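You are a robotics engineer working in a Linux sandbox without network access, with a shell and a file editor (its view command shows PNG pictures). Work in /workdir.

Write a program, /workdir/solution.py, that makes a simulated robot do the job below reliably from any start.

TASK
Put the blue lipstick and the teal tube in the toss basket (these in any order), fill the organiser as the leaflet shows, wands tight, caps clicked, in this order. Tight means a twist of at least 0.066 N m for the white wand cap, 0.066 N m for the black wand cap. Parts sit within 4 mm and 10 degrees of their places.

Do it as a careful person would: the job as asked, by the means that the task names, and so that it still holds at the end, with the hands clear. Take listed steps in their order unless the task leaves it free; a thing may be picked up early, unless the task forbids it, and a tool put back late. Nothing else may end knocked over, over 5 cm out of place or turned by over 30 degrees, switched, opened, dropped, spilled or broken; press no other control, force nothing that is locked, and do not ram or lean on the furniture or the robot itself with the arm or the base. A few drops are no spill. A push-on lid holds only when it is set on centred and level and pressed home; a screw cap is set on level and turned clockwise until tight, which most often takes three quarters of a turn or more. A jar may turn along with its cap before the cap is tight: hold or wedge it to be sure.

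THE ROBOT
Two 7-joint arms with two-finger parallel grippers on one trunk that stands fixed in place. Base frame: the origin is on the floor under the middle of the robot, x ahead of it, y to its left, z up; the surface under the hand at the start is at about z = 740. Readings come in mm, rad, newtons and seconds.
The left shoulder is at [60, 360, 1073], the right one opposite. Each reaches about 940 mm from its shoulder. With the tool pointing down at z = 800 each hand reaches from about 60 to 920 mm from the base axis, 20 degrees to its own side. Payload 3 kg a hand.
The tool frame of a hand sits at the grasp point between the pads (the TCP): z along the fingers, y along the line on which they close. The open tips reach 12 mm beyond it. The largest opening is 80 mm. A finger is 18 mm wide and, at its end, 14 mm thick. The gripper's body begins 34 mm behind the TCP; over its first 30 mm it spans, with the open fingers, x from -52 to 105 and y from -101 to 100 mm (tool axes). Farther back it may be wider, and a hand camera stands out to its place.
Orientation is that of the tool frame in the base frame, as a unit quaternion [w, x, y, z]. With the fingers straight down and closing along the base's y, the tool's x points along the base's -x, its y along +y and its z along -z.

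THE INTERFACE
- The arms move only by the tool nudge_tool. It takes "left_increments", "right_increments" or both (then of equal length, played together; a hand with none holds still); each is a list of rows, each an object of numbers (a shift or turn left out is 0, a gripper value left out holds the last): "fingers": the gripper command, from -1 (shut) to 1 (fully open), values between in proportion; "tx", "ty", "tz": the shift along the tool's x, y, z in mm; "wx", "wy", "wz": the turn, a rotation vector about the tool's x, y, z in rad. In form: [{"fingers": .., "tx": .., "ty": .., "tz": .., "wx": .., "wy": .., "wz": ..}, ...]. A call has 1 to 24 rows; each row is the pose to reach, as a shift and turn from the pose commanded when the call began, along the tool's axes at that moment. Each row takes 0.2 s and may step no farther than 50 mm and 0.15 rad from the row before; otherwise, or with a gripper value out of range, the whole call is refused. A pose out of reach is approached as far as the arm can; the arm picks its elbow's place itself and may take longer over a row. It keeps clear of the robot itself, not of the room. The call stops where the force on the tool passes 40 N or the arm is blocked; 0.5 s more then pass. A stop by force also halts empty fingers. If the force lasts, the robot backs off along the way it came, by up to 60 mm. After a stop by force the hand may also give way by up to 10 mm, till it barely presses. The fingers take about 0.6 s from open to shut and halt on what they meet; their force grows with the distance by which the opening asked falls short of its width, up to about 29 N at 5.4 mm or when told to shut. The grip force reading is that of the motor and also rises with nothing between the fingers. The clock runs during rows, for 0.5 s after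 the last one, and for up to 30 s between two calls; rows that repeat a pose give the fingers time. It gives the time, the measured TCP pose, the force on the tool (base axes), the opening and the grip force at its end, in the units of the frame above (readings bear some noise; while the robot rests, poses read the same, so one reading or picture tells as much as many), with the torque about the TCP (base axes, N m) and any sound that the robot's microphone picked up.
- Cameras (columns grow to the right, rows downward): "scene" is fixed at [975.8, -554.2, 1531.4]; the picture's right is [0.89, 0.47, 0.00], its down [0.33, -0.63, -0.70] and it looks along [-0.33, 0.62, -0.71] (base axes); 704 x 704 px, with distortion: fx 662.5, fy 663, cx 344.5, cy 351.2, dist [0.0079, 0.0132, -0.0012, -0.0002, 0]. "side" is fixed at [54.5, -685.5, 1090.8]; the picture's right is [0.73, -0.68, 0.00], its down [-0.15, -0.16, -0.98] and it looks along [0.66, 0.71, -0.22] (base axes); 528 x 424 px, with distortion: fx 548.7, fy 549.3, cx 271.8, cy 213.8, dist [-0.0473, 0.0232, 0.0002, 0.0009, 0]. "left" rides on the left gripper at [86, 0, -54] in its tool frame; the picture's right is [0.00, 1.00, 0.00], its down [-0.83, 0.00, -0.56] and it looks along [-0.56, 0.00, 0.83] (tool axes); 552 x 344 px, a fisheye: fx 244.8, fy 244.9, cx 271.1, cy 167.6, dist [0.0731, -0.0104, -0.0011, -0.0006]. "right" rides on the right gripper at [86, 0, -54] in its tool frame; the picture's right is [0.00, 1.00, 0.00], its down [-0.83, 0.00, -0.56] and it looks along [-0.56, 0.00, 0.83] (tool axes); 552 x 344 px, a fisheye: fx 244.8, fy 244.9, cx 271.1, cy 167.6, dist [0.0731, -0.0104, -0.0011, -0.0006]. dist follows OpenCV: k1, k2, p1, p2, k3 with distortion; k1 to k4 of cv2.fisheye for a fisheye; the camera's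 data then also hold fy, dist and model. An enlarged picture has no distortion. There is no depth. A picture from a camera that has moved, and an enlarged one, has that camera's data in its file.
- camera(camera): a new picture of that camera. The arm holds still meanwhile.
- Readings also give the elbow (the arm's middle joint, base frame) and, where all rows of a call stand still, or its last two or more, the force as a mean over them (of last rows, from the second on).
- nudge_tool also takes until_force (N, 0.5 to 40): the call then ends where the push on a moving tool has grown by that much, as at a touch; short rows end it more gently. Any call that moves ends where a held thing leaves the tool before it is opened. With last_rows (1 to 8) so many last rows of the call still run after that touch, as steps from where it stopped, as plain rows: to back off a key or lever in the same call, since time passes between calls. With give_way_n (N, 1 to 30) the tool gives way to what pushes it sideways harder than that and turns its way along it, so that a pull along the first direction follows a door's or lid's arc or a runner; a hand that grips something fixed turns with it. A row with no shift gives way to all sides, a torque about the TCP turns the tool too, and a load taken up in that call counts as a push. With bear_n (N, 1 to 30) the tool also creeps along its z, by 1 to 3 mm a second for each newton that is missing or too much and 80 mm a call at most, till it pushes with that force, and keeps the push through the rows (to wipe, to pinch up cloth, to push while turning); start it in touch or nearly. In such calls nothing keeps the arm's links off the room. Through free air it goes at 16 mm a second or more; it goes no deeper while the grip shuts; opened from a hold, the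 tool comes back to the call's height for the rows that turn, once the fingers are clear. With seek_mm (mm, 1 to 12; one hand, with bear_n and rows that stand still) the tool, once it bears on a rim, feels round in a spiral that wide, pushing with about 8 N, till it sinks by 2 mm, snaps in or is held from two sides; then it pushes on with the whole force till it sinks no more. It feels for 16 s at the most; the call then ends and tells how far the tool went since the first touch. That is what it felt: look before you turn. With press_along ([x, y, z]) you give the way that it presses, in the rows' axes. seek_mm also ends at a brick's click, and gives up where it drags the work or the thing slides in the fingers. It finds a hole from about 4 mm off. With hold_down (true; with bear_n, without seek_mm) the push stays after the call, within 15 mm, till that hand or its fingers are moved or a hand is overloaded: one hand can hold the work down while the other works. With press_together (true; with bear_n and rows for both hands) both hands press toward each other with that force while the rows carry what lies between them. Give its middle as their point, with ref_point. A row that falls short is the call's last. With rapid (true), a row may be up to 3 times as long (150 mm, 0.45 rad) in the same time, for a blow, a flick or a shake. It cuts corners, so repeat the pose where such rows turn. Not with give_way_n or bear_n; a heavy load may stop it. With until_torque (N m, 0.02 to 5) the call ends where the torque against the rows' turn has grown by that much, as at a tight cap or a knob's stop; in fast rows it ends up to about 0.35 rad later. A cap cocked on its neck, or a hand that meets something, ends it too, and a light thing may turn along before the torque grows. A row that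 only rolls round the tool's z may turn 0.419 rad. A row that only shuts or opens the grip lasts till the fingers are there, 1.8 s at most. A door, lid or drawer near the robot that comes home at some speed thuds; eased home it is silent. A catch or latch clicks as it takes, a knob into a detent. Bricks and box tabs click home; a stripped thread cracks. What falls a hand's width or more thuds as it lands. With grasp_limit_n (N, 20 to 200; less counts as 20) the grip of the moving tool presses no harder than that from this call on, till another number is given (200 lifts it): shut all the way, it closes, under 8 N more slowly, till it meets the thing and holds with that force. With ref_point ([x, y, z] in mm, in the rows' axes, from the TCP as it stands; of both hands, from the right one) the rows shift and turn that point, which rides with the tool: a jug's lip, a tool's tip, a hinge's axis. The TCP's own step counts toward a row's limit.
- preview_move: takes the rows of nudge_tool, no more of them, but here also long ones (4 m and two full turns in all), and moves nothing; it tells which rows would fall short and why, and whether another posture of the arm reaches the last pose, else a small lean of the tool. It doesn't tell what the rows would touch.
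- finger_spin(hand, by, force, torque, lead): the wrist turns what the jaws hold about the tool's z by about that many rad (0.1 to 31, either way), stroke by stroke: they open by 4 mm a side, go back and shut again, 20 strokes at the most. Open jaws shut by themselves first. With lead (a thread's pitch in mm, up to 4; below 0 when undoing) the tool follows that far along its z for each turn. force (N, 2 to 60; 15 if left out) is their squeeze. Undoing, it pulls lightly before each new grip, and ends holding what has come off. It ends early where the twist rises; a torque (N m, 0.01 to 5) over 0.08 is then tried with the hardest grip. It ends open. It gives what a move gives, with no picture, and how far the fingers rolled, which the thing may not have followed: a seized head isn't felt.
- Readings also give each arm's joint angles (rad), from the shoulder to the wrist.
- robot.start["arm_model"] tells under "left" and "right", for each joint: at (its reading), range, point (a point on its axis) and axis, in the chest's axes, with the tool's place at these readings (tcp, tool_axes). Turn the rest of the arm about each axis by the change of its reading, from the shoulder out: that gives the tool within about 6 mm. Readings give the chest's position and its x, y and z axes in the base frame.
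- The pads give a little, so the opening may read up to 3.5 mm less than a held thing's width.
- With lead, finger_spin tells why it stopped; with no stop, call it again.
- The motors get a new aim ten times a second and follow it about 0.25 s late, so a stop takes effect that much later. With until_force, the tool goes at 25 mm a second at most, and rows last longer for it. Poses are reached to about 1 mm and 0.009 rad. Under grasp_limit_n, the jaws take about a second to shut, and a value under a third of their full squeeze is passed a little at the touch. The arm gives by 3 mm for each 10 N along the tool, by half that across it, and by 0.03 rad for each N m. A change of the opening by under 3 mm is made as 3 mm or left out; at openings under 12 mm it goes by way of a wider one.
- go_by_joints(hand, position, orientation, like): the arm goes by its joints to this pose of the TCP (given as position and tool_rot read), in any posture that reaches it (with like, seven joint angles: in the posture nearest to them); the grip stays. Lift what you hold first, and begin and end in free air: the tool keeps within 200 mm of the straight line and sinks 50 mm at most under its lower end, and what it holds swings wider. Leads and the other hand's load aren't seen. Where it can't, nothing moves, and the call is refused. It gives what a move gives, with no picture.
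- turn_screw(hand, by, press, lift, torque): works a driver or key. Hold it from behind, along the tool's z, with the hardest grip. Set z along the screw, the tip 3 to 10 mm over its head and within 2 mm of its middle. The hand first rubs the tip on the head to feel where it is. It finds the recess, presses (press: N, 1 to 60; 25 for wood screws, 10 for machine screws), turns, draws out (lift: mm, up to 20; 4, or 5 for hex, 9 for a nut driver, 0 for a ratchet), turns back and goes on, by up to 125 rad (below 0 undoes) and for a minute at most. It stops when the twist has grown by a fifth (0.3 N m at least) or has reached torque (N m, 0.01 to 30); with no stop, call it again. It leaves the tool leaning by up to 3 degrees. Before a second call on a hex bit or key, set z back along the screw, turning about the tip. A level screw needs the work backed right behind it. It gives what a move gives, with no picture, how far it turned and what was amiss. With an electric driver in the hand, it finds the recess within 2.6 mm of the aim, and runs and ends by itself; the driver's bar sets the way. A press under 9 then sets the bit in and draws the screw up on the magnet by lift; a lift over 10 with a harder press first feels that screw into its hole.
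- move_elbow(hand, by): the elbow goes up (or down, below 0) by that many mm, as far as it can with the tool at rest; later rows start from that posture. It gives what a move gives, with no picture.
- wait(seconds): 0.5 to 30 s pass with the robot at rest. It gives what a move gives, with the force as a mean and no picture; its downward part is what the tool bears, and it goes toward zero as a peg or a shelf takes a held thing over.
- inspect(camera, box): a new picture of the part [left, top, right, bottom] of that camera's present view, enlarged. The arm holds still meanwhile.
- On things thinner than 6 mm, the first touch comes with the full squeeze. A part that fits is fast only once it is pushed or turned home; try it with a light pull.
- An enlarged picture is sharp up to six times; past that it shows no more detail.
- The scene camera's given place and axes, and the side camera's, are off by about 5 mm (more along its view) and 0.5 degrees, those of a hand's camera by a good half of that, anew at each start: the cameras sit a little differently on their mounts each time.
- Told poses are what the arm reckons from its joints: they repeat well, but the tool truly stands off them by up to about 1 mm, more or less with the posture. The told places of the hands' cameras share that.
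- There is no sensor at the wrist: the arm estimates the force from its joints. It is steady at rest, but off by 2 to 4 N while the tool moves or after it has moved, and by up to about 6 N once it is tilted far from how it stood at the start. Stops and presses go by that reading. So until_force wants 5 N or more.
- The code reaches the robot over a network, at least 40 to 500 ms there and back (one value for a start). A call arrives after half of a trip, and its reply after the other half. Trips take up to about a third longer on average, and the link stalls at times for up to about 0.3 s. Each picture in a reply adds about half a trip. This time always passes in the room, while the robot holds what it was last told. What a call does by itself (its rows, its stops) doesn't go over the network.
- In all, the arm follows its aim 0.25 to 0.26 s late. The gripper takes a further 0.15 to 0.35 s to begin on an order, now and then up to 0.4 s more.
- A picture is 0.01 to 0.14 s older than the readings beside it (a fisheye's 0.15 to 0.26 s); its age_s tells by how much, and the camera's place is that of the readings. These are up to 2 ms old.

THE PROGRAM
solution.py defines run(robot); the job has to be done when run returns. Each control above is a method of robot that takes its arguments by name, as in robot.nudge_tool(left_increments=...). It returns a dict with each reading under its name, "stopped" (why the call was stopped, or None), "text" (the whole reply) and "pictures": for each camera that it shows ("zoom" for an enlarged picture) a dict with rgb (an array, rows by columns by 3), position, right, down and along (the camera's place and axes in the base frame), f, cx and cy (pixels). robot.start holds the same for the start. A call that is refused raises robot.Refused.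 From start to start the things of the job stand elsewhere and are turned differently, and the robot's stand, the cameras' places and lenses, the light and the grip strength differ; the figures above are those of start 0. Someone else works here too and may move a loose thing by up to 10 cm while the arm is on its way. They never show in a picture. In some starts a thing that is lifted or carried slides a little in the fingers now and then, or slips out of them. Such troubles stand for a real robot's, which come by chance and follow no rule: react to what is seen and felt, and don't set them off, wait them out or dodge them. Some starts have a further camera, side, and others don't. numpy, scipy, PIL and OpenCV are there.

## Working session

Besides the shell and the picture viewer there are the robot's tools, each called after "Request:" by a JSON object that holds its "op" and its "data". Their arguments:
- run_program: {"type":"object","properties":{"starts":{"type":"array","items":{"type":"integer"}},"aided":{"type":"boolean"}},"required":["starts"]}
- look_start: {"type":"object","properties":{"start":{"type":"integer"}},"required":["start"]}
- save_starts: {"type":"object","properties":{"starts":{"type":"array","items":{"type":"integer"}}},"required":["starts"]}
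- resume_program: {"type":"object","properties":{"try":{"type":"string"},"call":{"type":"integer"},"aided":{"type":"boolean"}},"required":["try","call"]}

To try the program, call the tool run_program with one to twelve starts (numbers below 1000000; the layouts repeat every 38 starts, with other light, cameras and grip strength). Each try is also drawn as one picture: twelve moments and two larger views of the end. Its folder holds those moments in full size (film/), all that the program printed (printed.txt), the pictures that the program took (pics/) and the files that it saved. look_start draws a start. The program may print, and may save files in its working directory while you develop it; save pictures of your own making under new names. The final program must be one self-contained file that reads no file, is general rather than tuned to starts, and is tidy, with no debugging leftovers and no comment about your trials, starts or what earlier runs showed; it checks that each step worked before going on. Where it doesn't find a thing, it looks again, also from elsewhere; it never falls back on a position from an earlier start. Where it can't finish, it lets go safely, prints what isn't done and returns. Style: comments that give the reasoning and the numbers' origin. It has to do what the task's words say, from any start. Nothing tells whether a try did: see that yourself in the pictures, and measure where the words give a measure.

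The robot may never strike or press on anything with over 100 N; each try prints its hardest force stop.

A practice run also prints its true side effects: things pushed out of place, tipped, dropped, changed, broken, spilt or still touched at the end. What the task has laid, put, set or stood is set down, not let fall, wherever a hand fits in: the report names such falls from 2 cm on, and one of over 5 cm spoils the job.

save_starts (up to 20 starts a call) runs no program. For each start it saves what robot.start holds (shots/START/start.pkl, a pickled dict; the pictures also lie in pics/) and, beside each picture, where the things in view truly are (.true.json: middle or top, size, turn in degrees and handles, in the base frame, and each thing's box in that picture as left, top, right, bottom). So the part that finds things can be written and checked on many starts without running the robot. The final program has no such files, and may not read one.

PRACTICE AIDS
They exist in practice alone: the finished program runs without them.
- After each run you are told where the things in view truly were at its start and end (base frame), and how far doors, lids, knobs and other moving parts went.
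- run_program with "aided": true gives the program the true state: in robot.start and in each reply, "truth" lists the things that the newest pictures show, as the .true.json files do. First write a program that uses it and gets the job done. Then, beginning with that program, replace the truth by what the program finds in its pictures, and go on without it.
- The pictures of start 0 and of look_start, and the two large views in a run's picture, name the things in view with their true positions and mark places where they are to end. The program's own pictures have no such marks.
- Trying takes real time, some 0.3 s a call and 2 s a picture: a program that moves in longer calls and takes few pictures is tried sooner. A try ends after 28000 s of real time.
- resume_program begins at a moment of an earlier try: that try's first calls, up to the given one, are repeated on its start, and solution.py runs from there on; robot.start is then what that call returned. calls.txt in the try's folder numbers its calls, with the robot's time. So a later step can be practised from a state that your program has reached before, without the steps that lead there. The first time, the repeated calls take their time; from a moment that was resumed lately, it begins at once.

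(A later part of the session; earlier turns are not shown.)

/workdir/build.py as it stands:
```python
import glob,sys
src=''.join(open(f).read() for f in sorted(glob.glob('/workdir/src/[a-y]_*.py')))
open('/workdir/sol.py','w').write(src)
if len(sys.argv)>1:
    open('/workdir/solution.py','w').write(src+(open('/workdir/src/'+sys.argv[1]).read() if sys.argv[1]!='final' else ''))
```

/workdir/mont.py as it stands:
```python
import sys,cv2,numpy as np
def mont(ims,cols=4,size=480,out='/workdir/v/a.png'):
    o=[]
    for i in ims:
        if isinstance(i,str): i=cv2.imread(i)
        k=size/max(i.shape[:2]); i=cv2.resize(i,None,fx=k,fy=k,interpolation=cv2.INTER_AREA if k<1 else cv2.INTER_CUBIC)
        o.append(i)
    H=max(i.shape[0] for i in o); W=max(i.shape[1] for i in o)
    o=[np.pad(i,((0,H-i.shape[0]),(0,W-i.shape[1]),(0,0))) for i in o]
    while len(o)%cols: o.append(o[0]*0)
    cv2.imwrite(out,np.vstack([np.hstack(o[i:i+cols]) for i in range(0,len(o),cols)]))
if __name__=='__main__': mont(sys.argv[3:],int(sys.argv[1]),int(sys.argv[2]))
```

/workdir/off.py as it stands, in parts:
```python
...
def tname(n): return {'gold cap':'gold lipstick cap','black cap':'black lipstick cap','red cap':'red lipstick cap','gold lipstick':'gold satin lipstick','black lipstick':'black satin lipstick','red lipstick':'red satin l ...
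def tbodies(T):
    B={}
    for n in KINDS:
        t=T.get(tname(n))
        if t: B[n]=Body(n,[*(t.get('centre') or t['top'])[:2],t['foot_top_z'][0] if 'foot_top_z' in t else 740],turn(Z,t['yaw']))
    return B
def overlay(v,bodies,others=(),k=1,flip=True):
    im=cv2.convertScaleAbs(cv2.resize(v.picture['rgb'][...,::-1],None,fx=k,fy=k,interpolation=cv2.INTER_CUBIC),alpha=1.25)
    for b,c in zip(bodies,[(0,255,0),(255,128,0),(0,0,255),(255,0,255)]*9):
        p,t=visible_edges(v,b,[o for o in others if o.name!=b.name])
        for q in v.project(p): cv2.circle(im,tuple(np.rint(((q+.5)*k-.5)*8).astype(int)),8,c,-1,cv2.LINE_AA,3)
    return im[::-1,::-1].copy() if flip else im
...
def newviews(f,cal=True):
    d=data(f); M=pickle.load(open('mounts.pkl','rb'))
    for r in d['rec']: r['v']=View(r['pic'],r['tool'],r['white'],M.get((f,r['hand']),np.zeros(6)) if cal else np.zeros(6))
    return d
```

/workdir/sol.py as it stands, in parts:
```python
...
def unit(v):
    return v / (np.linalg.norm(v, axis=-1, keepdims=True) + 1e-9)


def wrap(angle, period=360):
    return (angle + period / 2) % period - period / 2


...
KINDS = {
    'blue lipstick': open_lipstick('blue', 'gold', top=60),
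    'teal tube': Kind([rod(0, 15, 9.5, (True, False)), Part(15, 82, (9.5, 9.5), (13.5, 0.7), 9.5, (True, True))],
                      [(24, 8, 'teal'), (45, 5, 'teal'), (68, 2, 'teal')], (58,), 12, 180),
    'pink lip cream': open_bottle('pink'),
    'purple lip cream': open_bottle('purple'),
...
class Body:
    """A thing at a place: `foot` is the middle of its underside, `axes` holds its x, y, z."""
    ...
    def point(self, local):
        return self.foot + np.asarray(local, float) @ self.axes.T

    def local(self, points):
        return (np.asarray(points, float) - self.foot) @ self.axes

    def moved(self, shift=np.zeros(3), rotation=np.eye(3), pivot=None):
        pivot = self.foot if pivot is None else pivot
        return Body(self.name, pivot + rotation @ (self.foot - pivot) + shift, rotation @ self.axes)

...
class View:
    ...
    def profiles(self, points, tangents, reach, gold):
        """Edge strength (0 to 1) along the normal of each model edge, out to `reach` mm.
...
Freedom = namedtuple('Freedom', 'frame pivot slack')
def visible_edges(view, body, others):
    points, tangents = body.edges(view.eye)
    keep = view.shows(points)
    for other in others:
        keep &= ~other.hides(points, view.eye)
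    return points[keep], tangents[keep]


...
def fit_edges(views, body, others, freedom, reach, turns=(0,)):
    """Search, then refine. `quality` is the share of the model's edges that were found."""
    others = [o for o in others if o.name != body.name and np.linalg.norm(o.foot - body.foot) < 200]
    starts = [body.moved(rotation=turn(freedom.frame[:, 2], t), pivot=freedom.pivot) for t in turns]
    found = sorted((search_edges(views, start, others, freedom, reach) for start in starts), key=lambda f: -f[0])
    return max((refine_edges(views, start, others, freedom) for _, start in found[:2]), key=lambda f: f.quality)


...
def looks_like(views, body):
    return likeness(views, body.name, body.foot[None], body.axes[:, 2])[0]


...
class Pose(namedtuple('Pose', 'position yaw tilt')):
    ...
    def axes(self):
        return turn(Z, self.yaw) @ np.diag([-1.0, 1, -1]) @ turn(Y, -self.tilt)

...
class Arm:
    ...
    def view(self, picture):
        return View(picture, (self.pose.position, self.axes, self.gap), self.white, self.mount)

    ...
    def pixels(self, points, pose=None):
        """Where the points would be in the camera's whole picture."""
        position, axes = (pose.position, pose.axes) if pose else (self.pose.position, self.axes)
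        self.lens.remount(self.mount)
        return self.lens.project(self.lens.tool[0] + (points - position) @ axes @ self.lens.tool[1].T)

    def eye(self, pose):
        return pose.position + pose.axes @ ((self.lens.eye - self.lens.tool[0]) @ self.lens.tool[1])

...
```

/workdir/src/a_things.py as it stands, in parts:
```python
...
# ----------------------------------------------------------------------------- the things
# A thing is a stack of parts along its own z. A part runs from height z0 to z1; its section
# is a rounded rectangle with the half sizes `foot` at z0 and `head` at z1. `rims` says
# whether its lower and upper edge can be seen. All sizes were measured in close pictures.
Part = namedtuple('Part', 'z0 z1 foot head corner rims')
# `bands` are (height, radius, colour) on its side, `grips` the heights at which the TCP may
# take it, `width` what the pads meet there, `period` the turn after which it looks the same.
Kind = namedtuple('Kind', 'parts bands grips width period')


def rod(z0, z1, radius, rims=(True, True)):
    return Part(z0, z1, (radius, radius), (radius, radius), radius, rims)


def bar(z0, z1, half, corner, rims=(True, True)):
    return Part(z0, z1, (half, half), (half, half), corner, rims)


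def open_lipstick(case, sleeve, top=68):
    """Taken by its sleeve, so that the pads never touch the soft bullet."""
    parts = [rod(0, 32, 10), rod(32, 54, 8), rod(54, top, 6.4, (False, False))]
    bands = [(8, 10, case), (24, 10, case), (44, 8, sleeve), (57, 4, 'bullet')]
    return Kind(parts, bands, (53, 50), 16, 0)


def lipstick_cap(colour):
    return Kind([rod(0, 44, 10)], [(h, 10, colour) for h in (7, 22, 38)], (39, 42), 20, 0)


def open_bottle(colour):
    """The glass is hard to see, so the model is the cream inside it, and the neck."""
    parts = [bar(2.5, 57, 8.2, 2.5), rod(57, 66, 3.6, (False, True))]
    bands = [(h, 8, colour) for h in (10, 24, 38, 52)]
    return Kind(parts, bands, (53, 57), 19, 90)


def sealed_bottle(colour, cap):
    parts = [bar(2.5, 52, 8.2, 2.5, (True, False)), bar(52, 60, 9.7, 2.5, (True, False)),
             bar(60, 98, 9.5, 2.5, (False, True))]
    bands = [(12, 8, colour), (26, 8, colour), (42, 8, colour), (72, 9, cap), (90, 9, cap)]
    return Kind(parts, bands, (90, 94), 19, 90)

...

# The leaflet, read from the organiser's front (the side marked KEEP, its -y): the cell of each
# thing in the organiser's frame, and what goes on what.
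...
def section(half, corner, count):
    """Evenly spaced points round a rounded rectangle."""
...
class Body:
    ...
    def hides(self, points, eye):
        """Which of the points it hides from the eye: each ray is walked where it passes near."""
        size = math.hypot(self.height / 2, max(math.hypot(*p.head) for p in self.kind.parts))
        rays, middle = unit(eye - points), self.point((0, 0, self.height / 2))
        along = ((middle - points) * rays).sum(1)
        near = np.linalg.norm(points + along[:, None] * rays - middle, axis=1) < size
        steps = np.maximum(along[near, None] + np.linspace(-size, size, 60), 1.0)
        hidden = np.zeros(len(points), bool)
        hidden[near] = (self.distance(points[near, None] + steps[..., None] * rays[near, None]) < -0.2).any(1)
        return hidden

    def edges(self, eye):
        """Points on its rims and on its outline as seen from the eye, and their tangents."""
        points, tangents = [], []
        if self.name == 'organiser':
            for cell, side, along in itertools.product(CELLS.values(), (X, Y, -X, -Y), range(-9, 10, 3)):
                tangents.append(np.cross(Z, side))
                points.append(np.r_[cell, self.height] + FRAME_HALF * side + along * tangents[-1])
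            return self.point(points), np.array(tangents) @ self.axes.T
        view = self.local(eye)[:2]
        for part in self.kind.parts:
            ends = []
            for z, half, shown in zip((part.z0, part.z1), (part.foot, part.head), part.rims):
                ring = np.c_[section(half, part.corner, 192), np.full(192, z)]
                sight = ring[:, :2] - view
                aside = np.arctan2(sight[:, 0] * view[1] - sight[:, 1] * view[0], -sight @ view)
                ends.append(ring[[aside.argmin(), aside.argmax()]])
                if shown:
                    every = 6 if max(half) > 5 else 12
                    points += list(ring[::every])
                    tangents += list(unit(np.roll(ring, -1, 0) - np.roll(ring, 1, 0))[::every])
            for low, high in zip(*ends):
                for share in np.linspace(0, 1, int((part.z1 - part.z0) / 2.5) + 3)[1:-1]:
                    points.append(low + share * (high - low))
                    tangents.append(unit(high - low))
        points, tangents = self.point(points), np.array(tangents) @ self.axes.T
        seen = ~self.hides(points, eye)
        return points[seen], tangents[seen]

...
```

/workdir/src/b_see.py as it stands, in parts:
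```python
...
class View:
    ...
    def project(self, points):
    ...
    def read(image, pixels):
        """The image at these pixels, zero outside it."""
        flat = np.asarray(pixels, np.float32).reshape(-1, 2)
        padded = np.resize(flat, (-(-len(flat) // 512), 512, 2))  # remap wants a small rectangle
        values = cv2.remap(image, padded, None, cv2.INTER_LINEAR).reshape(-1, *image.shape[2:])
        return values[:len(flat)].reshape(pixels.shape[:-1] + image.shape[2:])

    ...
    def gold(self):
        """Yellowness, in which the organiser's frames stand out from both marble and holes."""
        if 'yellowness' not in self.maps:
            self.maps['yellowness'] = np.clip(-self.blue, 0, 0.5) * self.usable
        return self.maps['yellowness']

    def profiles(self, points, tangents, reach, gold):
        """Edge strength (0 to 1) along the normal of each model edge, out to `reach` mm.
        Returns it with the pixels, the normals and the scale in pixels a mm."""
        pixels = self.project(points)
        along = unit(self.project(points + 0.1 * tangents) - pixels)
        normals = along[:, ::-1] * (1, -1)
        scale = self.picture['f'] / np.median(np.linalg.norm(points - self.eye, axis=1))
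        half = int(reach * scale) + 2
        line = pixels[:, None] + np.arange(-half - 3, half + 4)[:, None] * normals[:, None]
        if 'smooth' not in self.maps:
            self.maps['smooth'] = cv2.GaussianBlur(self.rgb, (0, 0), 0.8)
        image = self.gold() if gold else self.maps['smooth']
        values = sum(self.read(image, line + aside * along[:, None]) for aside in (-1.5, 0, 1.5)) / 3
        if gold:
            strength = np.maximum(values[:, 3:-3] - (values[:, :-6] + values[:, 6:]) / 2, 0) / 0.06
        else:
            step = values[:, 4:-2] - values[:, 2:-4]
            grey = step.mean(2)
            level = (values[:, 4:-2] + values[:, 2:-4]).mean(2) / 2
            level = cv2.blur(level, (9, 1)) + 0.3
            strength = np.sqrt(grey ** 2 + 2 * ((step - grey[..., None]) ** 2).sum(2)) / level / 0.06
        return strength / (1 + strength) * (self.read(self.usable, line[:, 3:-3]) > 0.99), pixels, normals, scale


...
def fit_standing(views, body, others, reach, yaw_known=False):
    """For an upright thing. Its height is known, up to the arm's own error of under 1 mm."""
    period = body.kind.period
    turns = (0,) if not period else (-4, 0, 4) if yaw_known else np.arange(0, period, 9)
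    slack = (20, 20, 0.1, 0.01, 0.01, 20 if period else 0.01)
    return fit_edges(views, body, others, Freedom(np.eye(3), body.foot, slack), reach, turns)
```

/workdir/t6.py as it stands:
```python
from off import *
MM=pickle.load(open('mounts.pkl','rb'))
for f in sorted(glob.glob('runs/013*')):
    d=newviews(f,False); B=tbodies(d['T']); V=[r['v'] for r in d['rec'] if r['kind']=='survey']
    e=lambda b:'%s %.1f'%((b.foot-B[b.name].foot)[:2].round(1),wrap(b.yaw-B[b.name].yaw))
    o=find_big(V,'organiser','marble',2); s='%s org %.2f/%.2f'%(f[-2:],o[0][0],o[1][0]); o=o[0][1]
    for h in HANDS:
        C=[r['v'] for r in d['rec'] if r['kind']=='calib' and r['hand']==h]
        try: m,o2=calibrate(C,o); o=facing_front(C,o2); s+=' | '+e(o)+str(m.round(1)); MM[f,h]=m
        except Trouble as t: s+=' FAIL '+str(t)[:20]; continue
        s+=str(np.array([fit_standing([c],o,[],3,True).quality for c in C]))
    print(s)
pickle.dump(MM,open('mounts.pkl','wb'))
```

```bash
cd /workdir; export OMP_NUM_THREADS=1; grep -n "940\|1000" runs/013_start70/log.txt | cut -c1-150 | tail -6;  grep -n "940" runs/013_start45/log.txt | cut -c1-150; cat > t7.py <<'E'
from off import *
ims=[]
for s in(70,45):
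    f=f'runs/013_start{s}'; d=newviews(f,False); B=tbodies(d['T']); o=B['organiser']
    for v in [r['v'] for r in d['rec'] if r['kind']=='calib' and r['hand']=='right']:
        loose = Freedom(np.eye(3), o.point((0, 0, 30)), (20, 20, 10, 1, 1, 10))
        F=[fit_edges([v],o.moved(l*Z),[],loose,16,(-4,0,4)) for l in(-6,0,6)]
        print(s,[(round(x.quality,2),(x.body.foot-o.foot).round(1),round(x.body.yaw-o.yaw,1),round(x.body.lean,1)) for x in F],v.picture['age_s'])
        ims.append(overlay(v,[o,max(F,key=lambda x:x.quality).body]))
mont(ims,3,500)
E
python t7.py
```

```text
18:left [754. 104. 940.] 50 0 err [0.6 0.5 0.3] -0.2 0.5 stretch 656 None [0.463, 0.74, -0.154, 1.318, 0.108, 1.087, 1.164] 65.7
28:left [ 567.  144. 1000.] 67 0.06461332933435589 err [ 0.3 -0.4  0. ] -0.0 -0.3 stretch 482 None [0.579, 0.094, -0.178, 2.145, 0.026, 0.906, 1.553] 
30:right [680.  44. 940.] -37 0 err [-1.5  0.9 -0.3] 0.0 -0.1 stretch 656 None [0.476, 0.738, 0.145, 1.323, -0.108, 1.086, 1.276] 119.5
31:right [ 680.   44. 1000.] 33 0 err [ 0.9  0.1 -0.1] -0.0 0.1 stretch 666 None [0.347, 0.714, 0.342, 1.239, -0.236, 1.225, 0.112] 123.1
32:right [680.  44. 940.] 103 0 err [-0.  -0.  -0.2] 0.1 -0.4 stretch 656 None [0.229, 0.805, 0.508, 1.302, -0.403, 1.136, -1.026] 126.7
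42:right [ 757. -157. 1000.] 106 -0.20626577156596723 err [ 0.3 -0.4  0.6] 0.0 0.0 stretch 652 None [-0.106, 0.698, 0.552, 1.332, -0.37, 1.215, -1.384
16:left [781. 191. 940.] -83 0 err [0.1 0.  1. ] 0.2 0.1 stretch 656 None [0.091, 0.745, 0.195, 1.312, -0.145, 1.096, -1.145] 50.4
18:left [781. 191. 940.] 57 0 err [-0.   0.3 -0.2] 0.2 -0.1 stretch 656 None [0.365, 0.749, -0.19, 1.309, 0.147, 1.101, 1.152] 56.5
30:right [656.  78. 940.] -34 0 err [ 0.4 -0.3 -3.2] -0.0 0.1 stretch 656 None [0.305, 0.801, 0.473, 1.3, -0.374, 1.131, 1.403] 105.5
32:right [656.  78. 940.] 106 0 err [-0.2 -0.  -0.5] -0.2 -0.0 stretch 656 None [0.091, 0.93, 0.836, 1.276, -0.682, 1.229, -0.906] 111.7
70 [(np.float64(0.85), array([-2.3,  1. ,  2.2]), -0.1, 0.5), (np.float64(0.9), array([-2.4,  1. ,  2.4]), 0.0, 0.6), (np.float64(0.91), array([-4.2,  1.3,  4.4]), -0.7, 0.8)] 0.23
70 [(np.float64(0.92), array([-1.5, -2.5,  3.3]), -0.3, 0.5), (np.float64(0.93), array([-1.4, -2.5,  3.2]), -0.3, 0.5), (np.float64(0.91), array([-2.4, -3.1,  4.5]), 0.0, 0.7)] 0.252
70 [(np.float64(0.91), array([ 2. , -1.8,  2.7]), -0.6, 0.5), (np.float64(0.87), array([ 1.5, -3.8,  5.1]), -0.1, 0.4), (np.float64(0.9), array([ 1.3, -4.1,  5.6]), -0.2, 0.4)] 0.247
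45 [(np.float64(0.96), array([-2. , -2.8,  1.3]), 0.1, 0.5), (np.float64(0.96), array([-2. , -2.8,  1.3]), 0.0, 0.5), (np.float64(0.96), array([-2. , -2.8,  1.3]), 0.1, 0.5)] 0.203
45 [(np.float64(0.96), array([-0.2, -2.8,  2.7]), 0.0, 0.3), (np.float64(0.96), array([-0.2, -2.8,  2.7]), 0.0, 0.3), (np.float64(0.96), array([-0.2, -2.8,  2.7]), 0.0, 0.3)] 0.187
45 [(np.float64(0.96), array([ 0.1, -1.5,  3.2]), 0.0, 0.3), (np.float64(0.96), array([ 0.1, -1.5,  3.2]), 0.0, 0.3), (np.float64(0.96), array([ 0.1, -1.5,  3.2]), 0.0, 0.3)] 0.182
```

View /workdir/v/a.png

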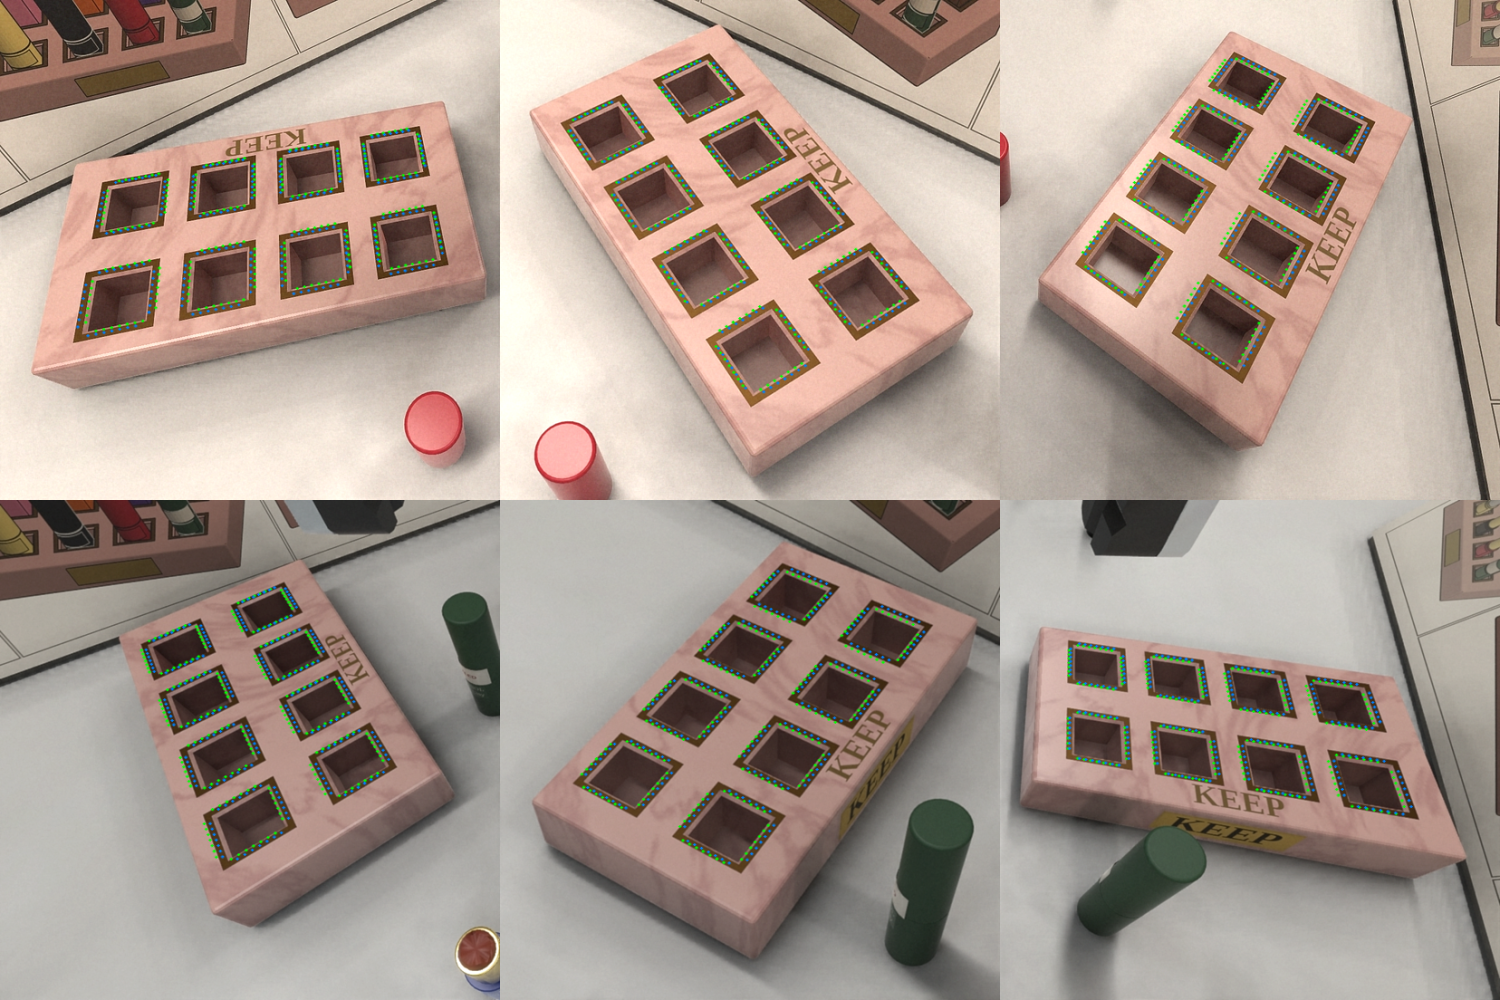

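```bash
cd /workdir; export OMP_NUM_THREADS=1; python - <<'E'
s=open('src/b_see.py').read()
a=s.index("        half = int(reach * scale) + 2\n"); b=s.index("        return strength / (1 + strength)")
s=s[:a]+'''        half, span = int(reach * scale) + 2, max(2, round(2 * scale)) if gold else 1
        line = pixels[:, None] + np.arange(-half - span, half + span + 1)[:, None] * normals[:, None]
        if 'smooth' not in self.maps:
            self.maps['smooth'] = cv2.GaussianBlur(self.rgb, (0, 0), 0.8)
        image = self.gold() if gold else self.maps['smooth']
        values = sum(self.read(image, line + aside * along[:, None]) for aside in (-1.5, 0, 1.5)) / 3
        before, after = values[:, :-2 * span], values[:, 2 * span:]
        if gold:  # the middle of a line 2 mm wide
            values = cv2.GaussianBlur(values, (0, 1), 0.6 * scale)
            strength = np.maximum(values[:, span:-span] - (before + after) / 2, 0) / 0.08
        else:  # a step, with a change of colour counting double since shadows have none
            grey = (after - before).mean(2)
            tint = ((after - before - grey[..., None]) ** 2).sum(2)
            strength = np.sqrt(grey ** 2 + 2 * tint) / (cv2.blur((before + after).mean(2) / 2, (9, 1)) + 0.3) / 0.06
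'''+s[b:].replace("line[:, 3:-3]","line[:, span:-span]")
s=s.replace("np.clip(-self.blue, 0, 0.5) * self.usable","np.maximum(-self.blue, 0)")
open('src/b_see.py','w').write(s)
E
python build.py; python t6.py
cat > t8.py <<'E'
# signed misses of model edges (mm, outward positive) per edge group, after a joint fit of three views
from off import *
inv={tname(n):n for n in KINDS}; res={}; spread={}; ims={}
for f in sorted(glob.glob('runs/013*')):
    d=newviews(f); B=tbodies(d['T']); C=[r for r in d['rec'] if r['kind']=='close']
    for i in range(0,len(C),3):
        n=inv[C[i]['name']]; V=[r['v'] for r in C[i:i+3]]; O=[o for o in B.values() if o.name!='basket']
        if 'wand' in n: O.append(Body('stand',B[n].point((0,22.5,-12)) if 0 else B[n].point((22.5,0,-12)),B[n].axes))
        F=fit_standing(V,B[n],O,5); S=[fit_standing([v],F.body,O,3,True) for v in V]
        for v,x in zip(V,S):
            rad=unit((F.body.foot-v.eye)*[1,1,0]); e=x.body.foot-F.body.foot
            spread.setdefault(n,[]).append((e@rad,e@np.cross(Z,rad),wrap(x.body.yaw-B[n].yaw,KINDS[n].period or 1e-9),x.quality,looks_like([v],x.body)))
            for vv,p,px,nr,w in x.matches:
                P=x.body.point(p); m=((px-vv.project(P))*nr).sum(1); out=np.sign(((vv.project(x.body.point(p*[1.01,1.01,1]))-vv.project(P))*nr).sum(1))
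                e=x.body.local(vv.eye); c=(unit(p[:,:2])@unit(e[:2]))
                zs=sorted({z for q in KINDS[n].parts for z in q[:2]})
                for pp,mm,ww,cc in zip(p,m*out,w,c):
                    rim=[z for z in zs if abs(z-pp[2])<.01]
                    key=('rim%g r%.0f %s'%(rim[0],np.abs(pp[:2]).max() if KINDS[n].period else np.hypot(*pp[:2]),'near' if cc>.6 else 'far' if cc<-.6 else '-') if rim else 'side%g'%max(z for z in zs if z<pp[2]))
                    if ww>.3 and key[-1]!='-': res.setdefault(n.split()[-1]+('S' if 'orange' in n or 'brown' in n else 'G' if 'green' in n else 'W' if 'wand' in n else ''),{}).setdefault(key,[]).append(mm)
        ims.setdefault(n,overlay(V[1],[S[1].body],O))
for n,v in spread.items():
    v=np.array(v); print('%-17s'%n,len(v),'mean',v[:,:3].mean(0),'sd',v[:,:3].std(0),'q',v[:,3].min().round(2),v[:,3].mean().round(2),'like',v[:,4].min().round(2),v[:,4].mean().round(2))
for n,r in res.items(): print(n,'; '.join('%s %+.2f'%(k,np.median(v)) for k,v in sorted(r.items()) if len(v)>25))
mont([i[:,100:452] for i in ims.values()],5,552)
E
python t8.py
```

```text
41 org 0.54/0.29 | [ 0.3 -0.6] -0.1[ 1.2  0.3 -1.2 -5.   1.3 -1.8][0.96 0.96 0.96] | [ 0.9 -0.3] 0.1[-1.5  0.1  1.6  1.2 -2.8 -0.3][0.96 0.96 0.96]
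43 org 0.68/0.34 | [1.1 0.3] -0.0[ 0.   0.1  0.   6.1  0.9 -5.1][0.96 0.96 0.96] | [-0.6  1.9] 0.3[ 0.1 -1.7 -0.8  7.1  3.7 -0. ][0.96 0.96 0.96]
45 org 0.51/0.26 | [-0.1  0.5] 0.2[-2.2 -0.9 -1.7  0.9 -1.5 -2.3][0.96 0.96 0.96] | [-3.1  1. ] 1.1[ -1.5   0.2   1.8  -4.4 -14.5  12. ][0.93 0.96 0.95]
47 org 0.53/0.29 | [-0.9  0.2] -0.6[-2.4 -3.2 -3.6  5.  -0.1  1. ][0.96 0.96 0.96] | [ 0.4 -1. ] -0.2[ 0.7  0.  -3.8 -2.5 -1.4  7.7][0.96 0.96 0.96]
54 org 0.61/0.32 | [-1.2 -0.1] 0.1[-1.1  1.1  1.6 -1.1 -4.9 -0.4][0.96 0.96 0.96] | [ 0.2 -1.7] -0.5[ 1.8  4.  -2.6 -2.4  4.7 -6. ][0.96 0.96 0.96]
57 org 0.55/0.29 | [ 0.3 -0.1] 0.3[ 1.1  1.2 -2.3  5.7  3.   2.4][0.96 0.96 0.96] | [1.5 0.7] 0.0[ 1.7  2.4 -0.5  4.4  2.4  5.7][0.96 0.96 0.96]
63 org 0.66/0.35 | [ 0.9 -0.6] 0.0[ 1.7 -1.4 -5.5 -5.3 -8.4 -4.8][0.95 0.96 0.96] | [1.7 0.3] 0.3[-2.2  1.8 -2.8 -3.3 -4.9 -3.7][0.96 0.96 0.96]
66 org 0.68/0.35 | [-1.8 -3.2] -1.5[  1.9  -1.6  -1.6   3.4  17.6 -24.2][0.96 0.96 0.96] | [ 0.6 -0.6] -0.2[-0.2 -2.   0.3  1.3  9.8 -5.5][0.96 0.96 0.95]
70 org 0.58/0.30 | [0.4 0.9] 0.6[-1.9  3.9 -1.9 -2.3 -4.4  7.9][0.96 0.96 0.96] | [ 0.2 -0.3] -0.7[ 1.   1.   5.  -1.6  1.1 -5.6][0.96 0.96 0.96]
73 org 0.66/0.34 | [0.4 0.1] -0.5[-1.  -0.5  2.2 -4.6 -1.3  4.1][0.96 0.96 0.96] | [-0.5  0.4] -0.0[ 2.2 -0.1  1.1 -3.  -2.1  4.1][0.96 0.96 0.96]
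green lipstick    12 mean [-0.36  0.08 -0.  ] sd [0.46 0.15 0.  ] q 0.74 0.8 like 0.42 0.57
red cap           18 mean [-0.38  0.04 -0.  ] sd [0.28 0.18 0.  ] q 0.73 0.81 like 0.45 0.64
gold lipstick     15 mean [ 0.55  0.02 -0.  ] sd [0.26 0.27 0.  ] q 0.73 0.79 like 0.42 0.68
white wand cap    6 mean [-0.37 -0.09  1.33] sd [0.32 0.46 0.67] q 0.65 0.68 like 0.2 0.56
orange lip cream  18 mean [ 0.01 -0.08  1.73] sd [0.64 0.28 1.26] q 0.58 0.65 like 0.1 0.34
purple lip cream  15 mean [-0.3  -0.03 -1.87] sd [0.76 0.39 5.26] q 0.51 0.61 like 0.07 0.24
black lipstick    12 mean [0.6  0.01 0.  ] sd [0.25 0.14 0.  ] q 0.67 0.75 like 0.38 0.55
black cap         9 mean [-0.44  0.13 -0.  ] sd [0.32 0.17 0.  ] q 0.65 0.72 like 0.24 0.46
blue lipstick     9 mean [0.56 0.06 0.  ] sd [0.28 0.18 0.  ] q 0.69 0.73 like 0.33 0.54
brown lip cream   18 mean [0.14 0.05 0.2 ] sd [0.64 0.18 5.65] q 0.36 0.53 like 0.0 0.22
red lipstick      9 mean [ 0.7  -0.03  0.  ] sd [0.3  0.16 0.  ] q 0.71 0.78 like 0.0 0.43
gold cap          6 mean [ 0.17 -0.    0.  ] sd [0.45 0.06 0.  ] q 0.71 0.75 like 0.64 0.69
pink lip cream    12 mean [ 0.37  0.09 -3.11] sd [0.38 0.12 6.78] q 0.58 0.65 like 0.0 0.28
teal tube         12 mean [ 1.44  0.2  -0.46] sd [0.85 0.16 2.13] q 0.4 0.49 like 0.26 0.65
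lipstickG rim0 r10 near -0.35; rim76 r10 far -0.06; rim76 r10 near +0.06; side0 -0.08
cap rim0 r10 near -0.35; rim44 r10 far -0.17; rim44 r10 near -0.00; side0 -0.14
lipstick rim0 r10 near +0.15; rim32 r10 near -0.06; rim32 r8 near +0.02; rim54 r8 near -0.22; side0 -0.03; side32 -0.34; side54 -0.22
capW rim46 r9 near -0.12; rim86 r9 far -0.32; rim86 r9 near +0.00; side46 -0.01
creamS rim2.5 r8 near -0.06; rim52 r10 near -0.08; rim98 r9 far -0.24; rim98 r9 near -0.06; side2.5 +0.02; side52 -0.12; side60 -0.01
cream rim2.5 r8 near -0.06; rim57 r8 far +0.10; rim57 r8 near +0.09; rim66 r3 far -0.12; rim66 r3 near -0.10; rim66 r4 far -0.13; rim66 r4 near -0.02; side2.5 -0.02; side57 +0.20
tube rim15 r9 near -0.06; side0 +0.08; side15 -0.05
```

View /workdir/v/a.png

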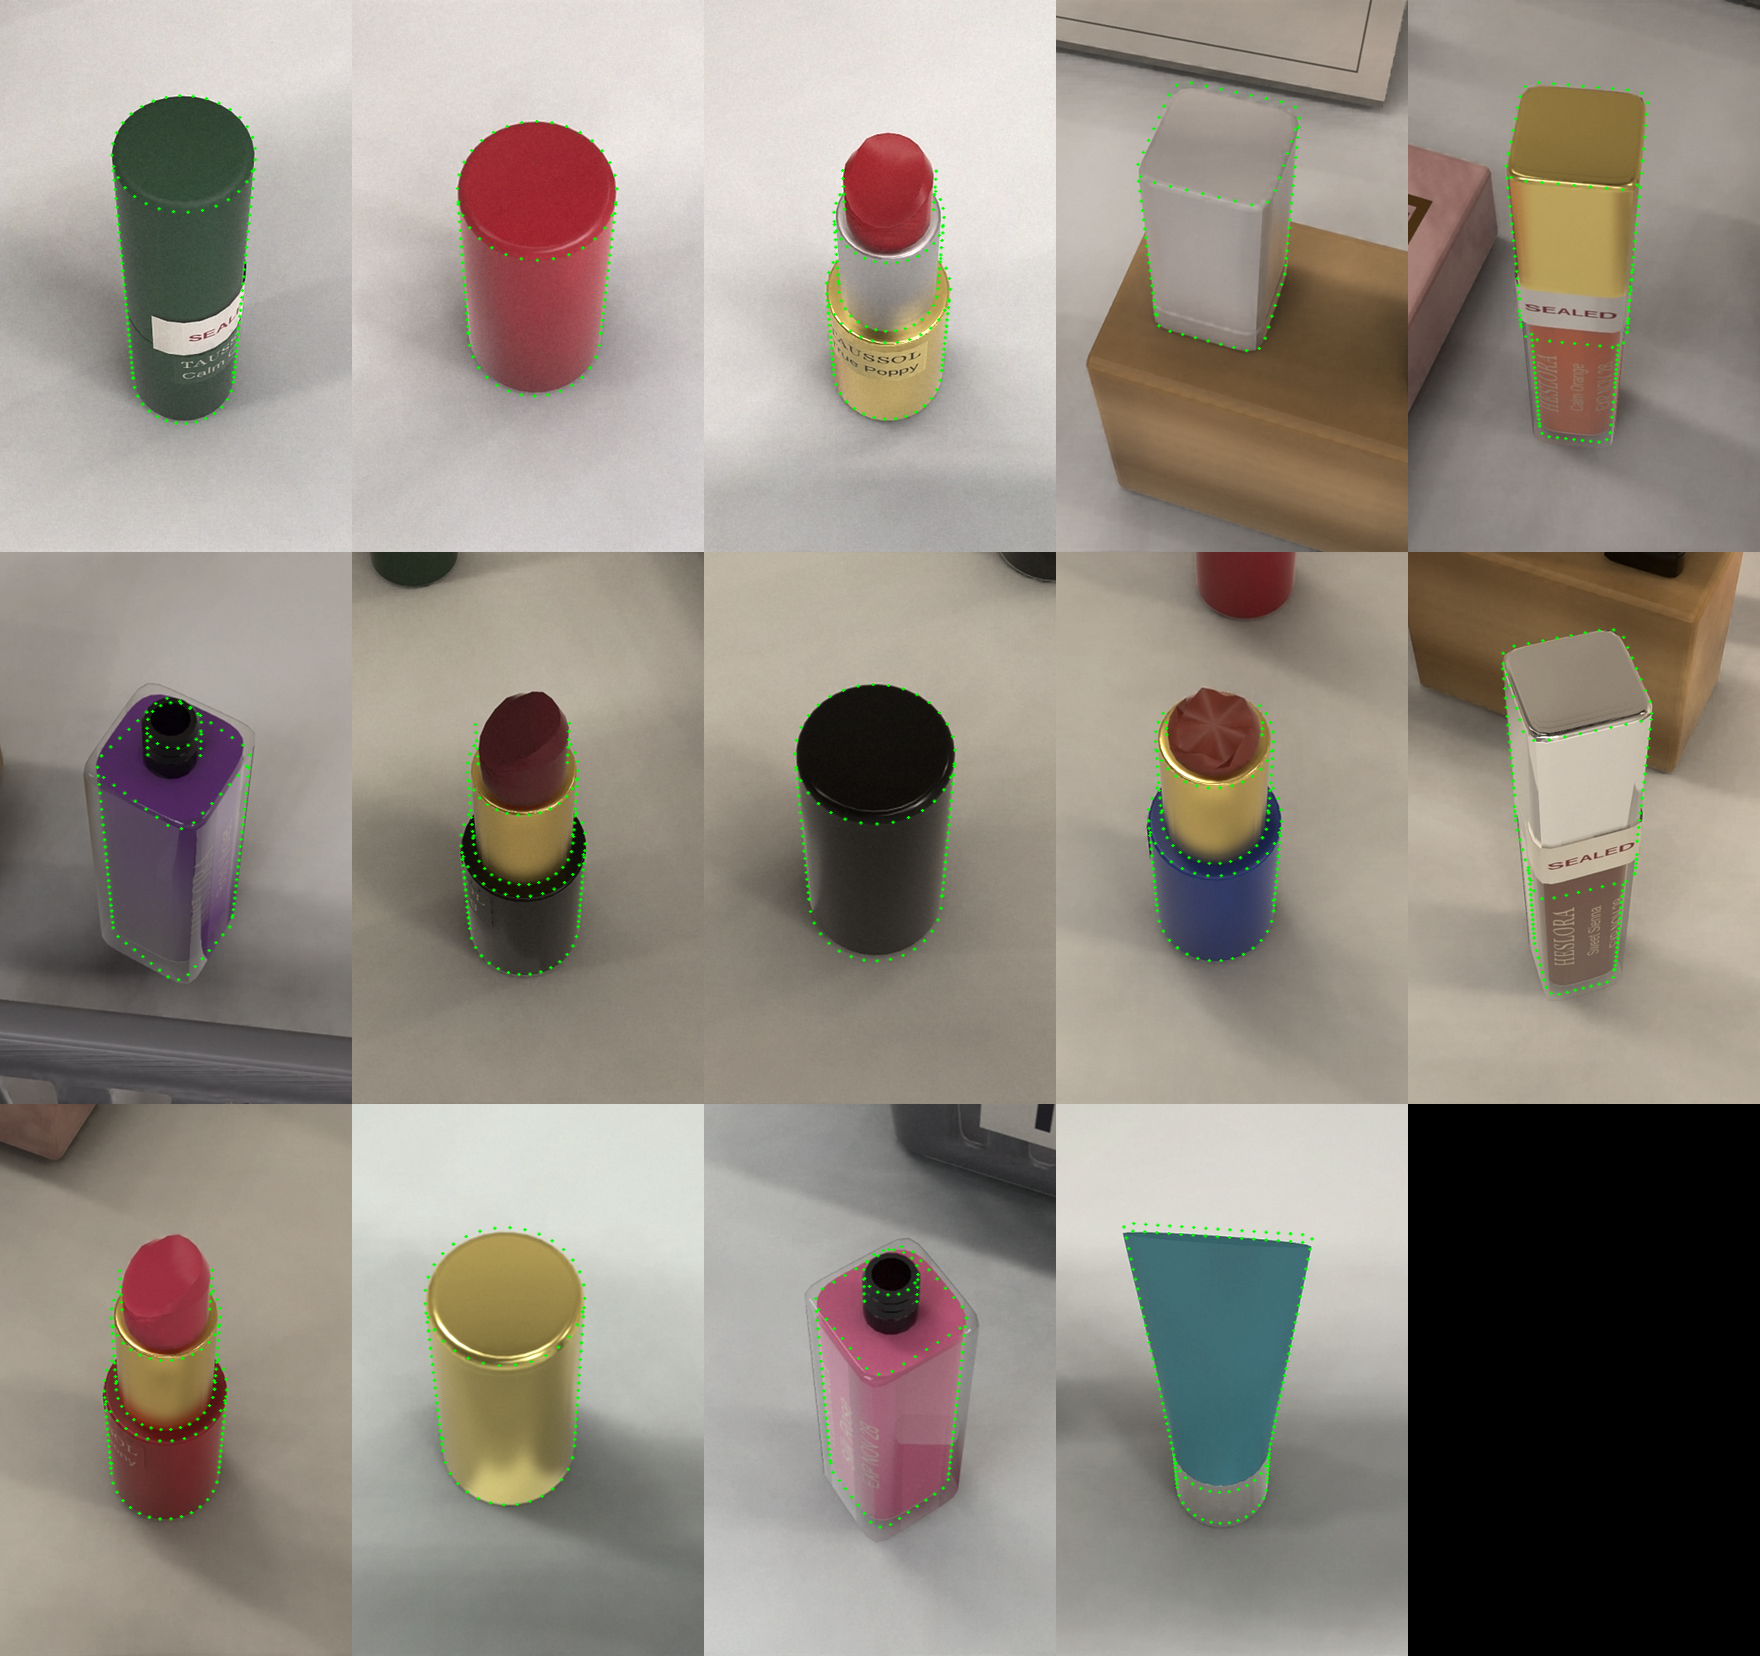

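```bash
cd /workdir; export OMP_NUM_THREADS=1; python - <<'E'
s=open('src/a_things.py').read()
a=s.index("# A thing is a stack"); b=s.index("# The leaflet, read from")
s=s[:a]+'''# A thing is a stack of parts along its own z. A part runs from height z0 to z1; its section
# is a rounded rectangle with the half sizes `foot` at z0 and `head` at z1. `rims` names the
# rims that make a sharp edge in a picture: 'f' the foot, 'b' and 'n' the back and the near half
# of the head. All sizes were measured in close pictures.
Part = namedtuple('Part', 'z0 z1 foot head corner rims')
BEVEL = 0.3  # rims are rounded, which draws their outline in by this much
# `bands` are (height, radius, colour) on its side, `grips` the heights at which the TCP may
# take it, `width` what the pads meet there, `period` the turn after which it looks the same.
Kind = namedtuple('Kind', 'parts bands grips width period')


def rod(z0, z1, radius, rims):
    return Part(z0, z1, (radius, radius), (radius, radius), radius, rims)


def bar(z0, z1, half, corner, rims):
    return Part(z0, z1, (half, half), (half, half), corner, rims)


def open_lipstick(case, sleeve, top=68):
    """Taken by its sleeve, so that the pads never touch the soft bullet."""
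    parts = [rod(0, 32, 10, 'fb'), rod(32, 54, 7.6, 'b'), rod(54, top, 6.2, 'f')]
    bands = [(8, 10, case), (24, 10, case), (44, 8, sleeve), (57, 4, 'bullet')]
    return Kind(parts, bands, (53, 50), 15.2, 0)


def lipstick_cap(colour):
    return Kind([rod(0, 44, 10, 'fb')], [(h, 10, colour) for h in (7, 22, 38)], (39, 42), 20, 0)


def open_bottle(colour):
    """The glass is hard to see, so the model is the cream inside it, and the neck."""
    parts = [bar(5, 56.5, 8.2, 3, 'fbn'), rod(57, 66, 3.6, 'fb')]
    return Kind(parts, [(h, 8, colour) for h in (12, 25, 38, 52)], (53, 57), 19, 90)


def sealed_bottle(colour, cap):
    parts = [bar(5, 55, 8.2, 3, 'f'), bar(55, 98, 9.5, 3, 'fbn')]
    bands = [(12, 8, colour), (26, 8, colour), (42, 8, colour), (72, 9, cap), (90, 9, cap)]
    return Kind(parts, bands, (90, 94), 19, 90)


def wand(colour):
    parts = [rod(0, 12, 1.8, 'f'), rod(12, 46, 1.25, ''), bar(46, 86, 9.5, 3, 'fbn')]
    return Kind(parts, [(54, 9, colour), (66, 9, colour), (79, 9, colour)], (80, 83), 19, 90)


KINDS = {
    'blue lipstick': open_lipstick('blue', 'gold', top=60),
    'teal tube': Kind([rod(0, 15, 9.5, 'f'), Part(15, 80, (9.5, 9.5), (13.5, 0.7), 9.5, 'fb')],
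                      [(24, 8, 'teal'), (45, 5, 'teal'), (68, 2, 'teal')], (58,), 12, 180),
    'pink lip cream': open_bottle('pink'),
    'purple lip cream': open_bottle('purple'),
    'orange lip cream': sealed_bottle('orange', 'gold'),
    'brown lip cream': sealed_bottle('brown', 'silver'),
    'white wand cap': wand('white'),
    'black wand cap': wand('black'),
    'gold lipstick': open_lipstick('gold', 'silver'),
    'black lipstick': open_lipstick('black', 'gold'),
    'red lipstick': open_lipstick('red', 'gold'),
    'green lipstick': Kind([rod(0, 76, 10, 'fb')], [(h, 10, 'green') for h in (8, 20, 52, 68)], (70, 74), 20, 0),
    'gold cap': lipstick_cap('gold'),
    'black cap': lipstick_cap('black'),
    'red cap': lipstick_cap('red'),
    'organiser': Kind([Part(0, 30, (90, 50), (90, 50), 2, '')], [], (), 0, 360),
    'basket': Kind([Part(0, 54, (56, 33), (66, 42.5), 13, 'fbn')], [], (), 0, 180),
    'stand': Kind([Part(0, 58, (39, 18), (39, 18), 1, 'fbn')], [], (), 0, 360),
}

'''+s[b:]
a=s.index("        view = self.local(eye)[:2]"); b=s.index("        points, tangents = self.point(points), np.array(tangents) @ self.axes.T\n        seen")
s=s[:a]+'''        view = self.local(eye)[:2]
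        for part in self.kind.parts:
            ends = []
            for z, half, inward, back, near in ((part.z0, part.foot, 1, 'f', 'f'), (part.z1, part.head, -1, 'b', 'n')):
                ring = np.c_[section(half, part.corner, 192), np.full(192, z)]
                sight = ring[:, :2] - view
                aside = np.arctan2(sight[:, 0] * view[1] - sight[:, 1] * view[0], -sight @ view)
                ends.append(ring[[aside.argmin(), aside.argmax()]])
                along = unit(np.roll(ring, -1, 0) - np.roll(ring, 1, 0))
                outward = np.cross(along, Z)
                sharp = np.where((outward[:, :2] * sight).sum(1) < 0, near in part.rims, back in part.rims)
                sharp &= np.arange(192) % (4 if max(half) > 5 else 8) == 0
                points += list((ring + BEVEL * (inward * Z - outward))[sharp])
                tangents += list(along[sharp])
            for low, high in zip(*ends):
                for share in np.linspace(0, 1, int((part.z1 - part.z0) / 2.5) + 3)[1:-1]:
                    points.append(low + share * (high - low))
                    tangents.append(unit(high - low))
'''+s[b:]
s=s.replace("steps[..., None] * rays[near, None]) < -0.2).any(1)","steps[..., None] * rays[near, None]) < -0.45).any(1)")
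open('src/a_things.py','w').write(s)
E
python build.py
cat > t9.py <<'E'
# scan each part's dims: mean edge strength of the affected edges against the offset
from off import *
inv={tname(n):n for n in KINDS}; acc={}
offs=np.arange(-3,3.01,.1)
def add(g,key,v,P,T,D):
    if len(P)<3: return
    st,px,nr,k=v.profiles(P,T,4,False); rate=((v.project(P+.1*D)-px)*nr).sum(1)*10
    ok=abs(rate)/k>.35
    for s_,r in zip(st[ok],rate[ok]): acc.setdefault((g,key),[]).append(np.interp(offs*r,np.arange(len(s_))-len(s_)//2,s_))
for f in sorted(glob.glob('runs/013*')):
    d=newviews(f); B=tbodies(d['T']); C=[r for r in d['rec'] if r['kind']=='close']
    jobs=[]
    for i in range(0,len(C),3):
        n=inv[C[i]['name']]; V=[r['v'] for r in C[i:i+3]]; O=[o for o in B.values() if o.name!='basket']
        st=Body('stand',B['white wand cap'].point((22.5,0,-12)),B['white wand cap'].axes); O.append(st)
        # position from the side edges only: lateral triangulation
        b=fit_standing(V,B[n],O,4,True).body
        for it in range(2):
            A=[];y=[]
            for v in V:
                x=fit_standing([v],b,O,2,True).body; t=np.cross(Z,unit((b.foot-v.eye)*[1,1,0])); A.append(t[:2]); y.append((x.foot-b.foot)@t)
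            b=Body(n,b.foot+np.r_[np.linalg.lstsq(np.array(A),np.array(y),rcond=None)[0],0],B[n].axes)
        g=n.split()[-1]+('S' if 'orange' in n or 'brown' in n else 'G' if 'green' in n else 'W' if 'wand' in n else '')
        for v in V:
            P,T=visible_edges(v,b,[o for o in O if o.name!=n and np.linalg.norm(o.foot-b.foot)<200]); L=b.local(P); side=abs(T[:,2])>.5
            out=unit(L*[1,1,0])@b.axes.T; near=((v.eye-P)*out).sum(1)>0
            for k,p in enumerate(b.kind.parts):
                m=side&(L[:,2]>p.z0)&(L[:,2]<p.z1); add(g,'%d side r%.1f'%(k,p.foot[0]),v,P[m],T[m],out[m])
                for z,nm in((p.z0+.3,'foot'),(p.z1-.3,'head')):
                    for nn in(0,1):
                        m=~side&(abs(L[:,2]-z)<.01)&(near==nn); add(g,'%d %s z%.1f %s'%(k,nm,z-.3 if nm=='foot' else z+.3,'near' if nn else 'far'),v,P[m],T[m],np.tile(Z,(m.sum(),1)))
for (g,k),a in sorted(acc.items()):
    m=np.mean(a,0)
    if len(a)>30: print(g,k,len(a),' '.join('%+.1f:%.2f'%(offs[i],m[i]) for i in range(1,60) if m[i]>=m[i-1] and m[i]>m[i+1] and m[i]>.8*m.max()),'| ends %.2f %.2f'%(m[0],m[-1]))
E
python t9.py
```

```text
cap 0 foot z0.0 near 162 -0.8:0.66 | ends 0.31 0.12
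cap 0 head z44.0 far 474 -0.2:0.78 | ends 0.15 0.06
cap 0 side r10.0 1188 -0.2:0.62 | ends 0.25 0.09
capW 2 foot z46.0 near 68 -1.4:0.55 -1.2:0.55 | ends 0.38 0.22
capW 2 head z86.0 far 94 -0.4:0.51 | ends 0.08 0.26
capW 2 head z86.0 near 78 -1.1:0.38 -0.7:0.40 | ends 0.15 0.08
capW 2 side r9.5 204 +0.2:0.46 | ends 0.17 0.16
cream 0 foot z5.0 near 62 +0.5:0.36 | ends 0.18 0.13
cream 0 head z56.5 far 417 +2.6:0.56 | ends 0.33 0.54
cream 0 head z56.5 near 293 -1.5:0.49 | ends 0.35 0.15
cream 0 side r8.2 1134 +0.0:0.48 +1.8:0.43 | ends 0.18 0.08
cream 1 foot z57.0 near 168 -1.1:0.67 | ends 0.39 0.48
cream 1 head z66.0 far 196 -0.3:0.73 | ends 0.23 0.41
cream 1 side r3.6 216 +0.2:0.75 | ends 0.25 0.13
creamS 0 foot z5.0 near 212 +0.0:0.45 | ends 0.30 0.18
creamS 0 side r8.2 1328 +0.0:0.52 +1.8:0.46 | ends 0.22 0.11
creamS 1 foot z55.0 near 369 +0.9:0.57 | ends 0.15 0.30
creamS 1 head z98.0 far 647 -0.2:0.60 | ends 0.12 0.13
creamS 1 head z98.0 near 532 +0.3:0.66 +0.9:0.65 | ends 0.16 0.25
creamS 1 side r9.5 1296 +0.0:0.50 | ends 0.22 0.10
lipstick 0 foot z0.0 near 217 +0.0:0.68 | ends 0.33 0.14
lipstick 0 side r10.0 1170 -0.2:0.61 | ends 0.41 0.10
lipstick 1 side r7.6 810 +0.0:0.70 | ends 0.31 0.08
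lipstick 2 foot z54.0 near 527 -1.6:0.72 -1.2:0.72 -0.6:0.72 | ends 0.48 0.25
lipstick 2 side r6.2 486 -0.1:0.75 | ends 0.16 0.06
lipstickG 0 foot z0.0 near 63 -0.5:0.74 | ends 0.34 0.13
lipstickG 0 head z76.0 far 201 +0.0:0.73 | ends 0.12 0.06
lipstickG 0 side r10.0 744 -0.1:0.70 | ends 0.21 0.09
tube 0 foot z0.0 near 58 -2.2:0.35 -0.6:0.35 | ends 0.32 0.13
tube 0 side r9.5 168 -0.8:0.42 +0.0:0.49 | ends 0.30 0.13
tube 1 foot z15.0 near 84  | ends 0.10 0.43
tube 1 head z80.0 far 111 +2.5:0.59 | ends 0.13 0.53
tube 1 head z80.0 near 67 +2.7:0.66 | ends 0.07 0.64
tube 1 side r9.5 622 -0.7:0.38 | ends 0.22 0.08
```

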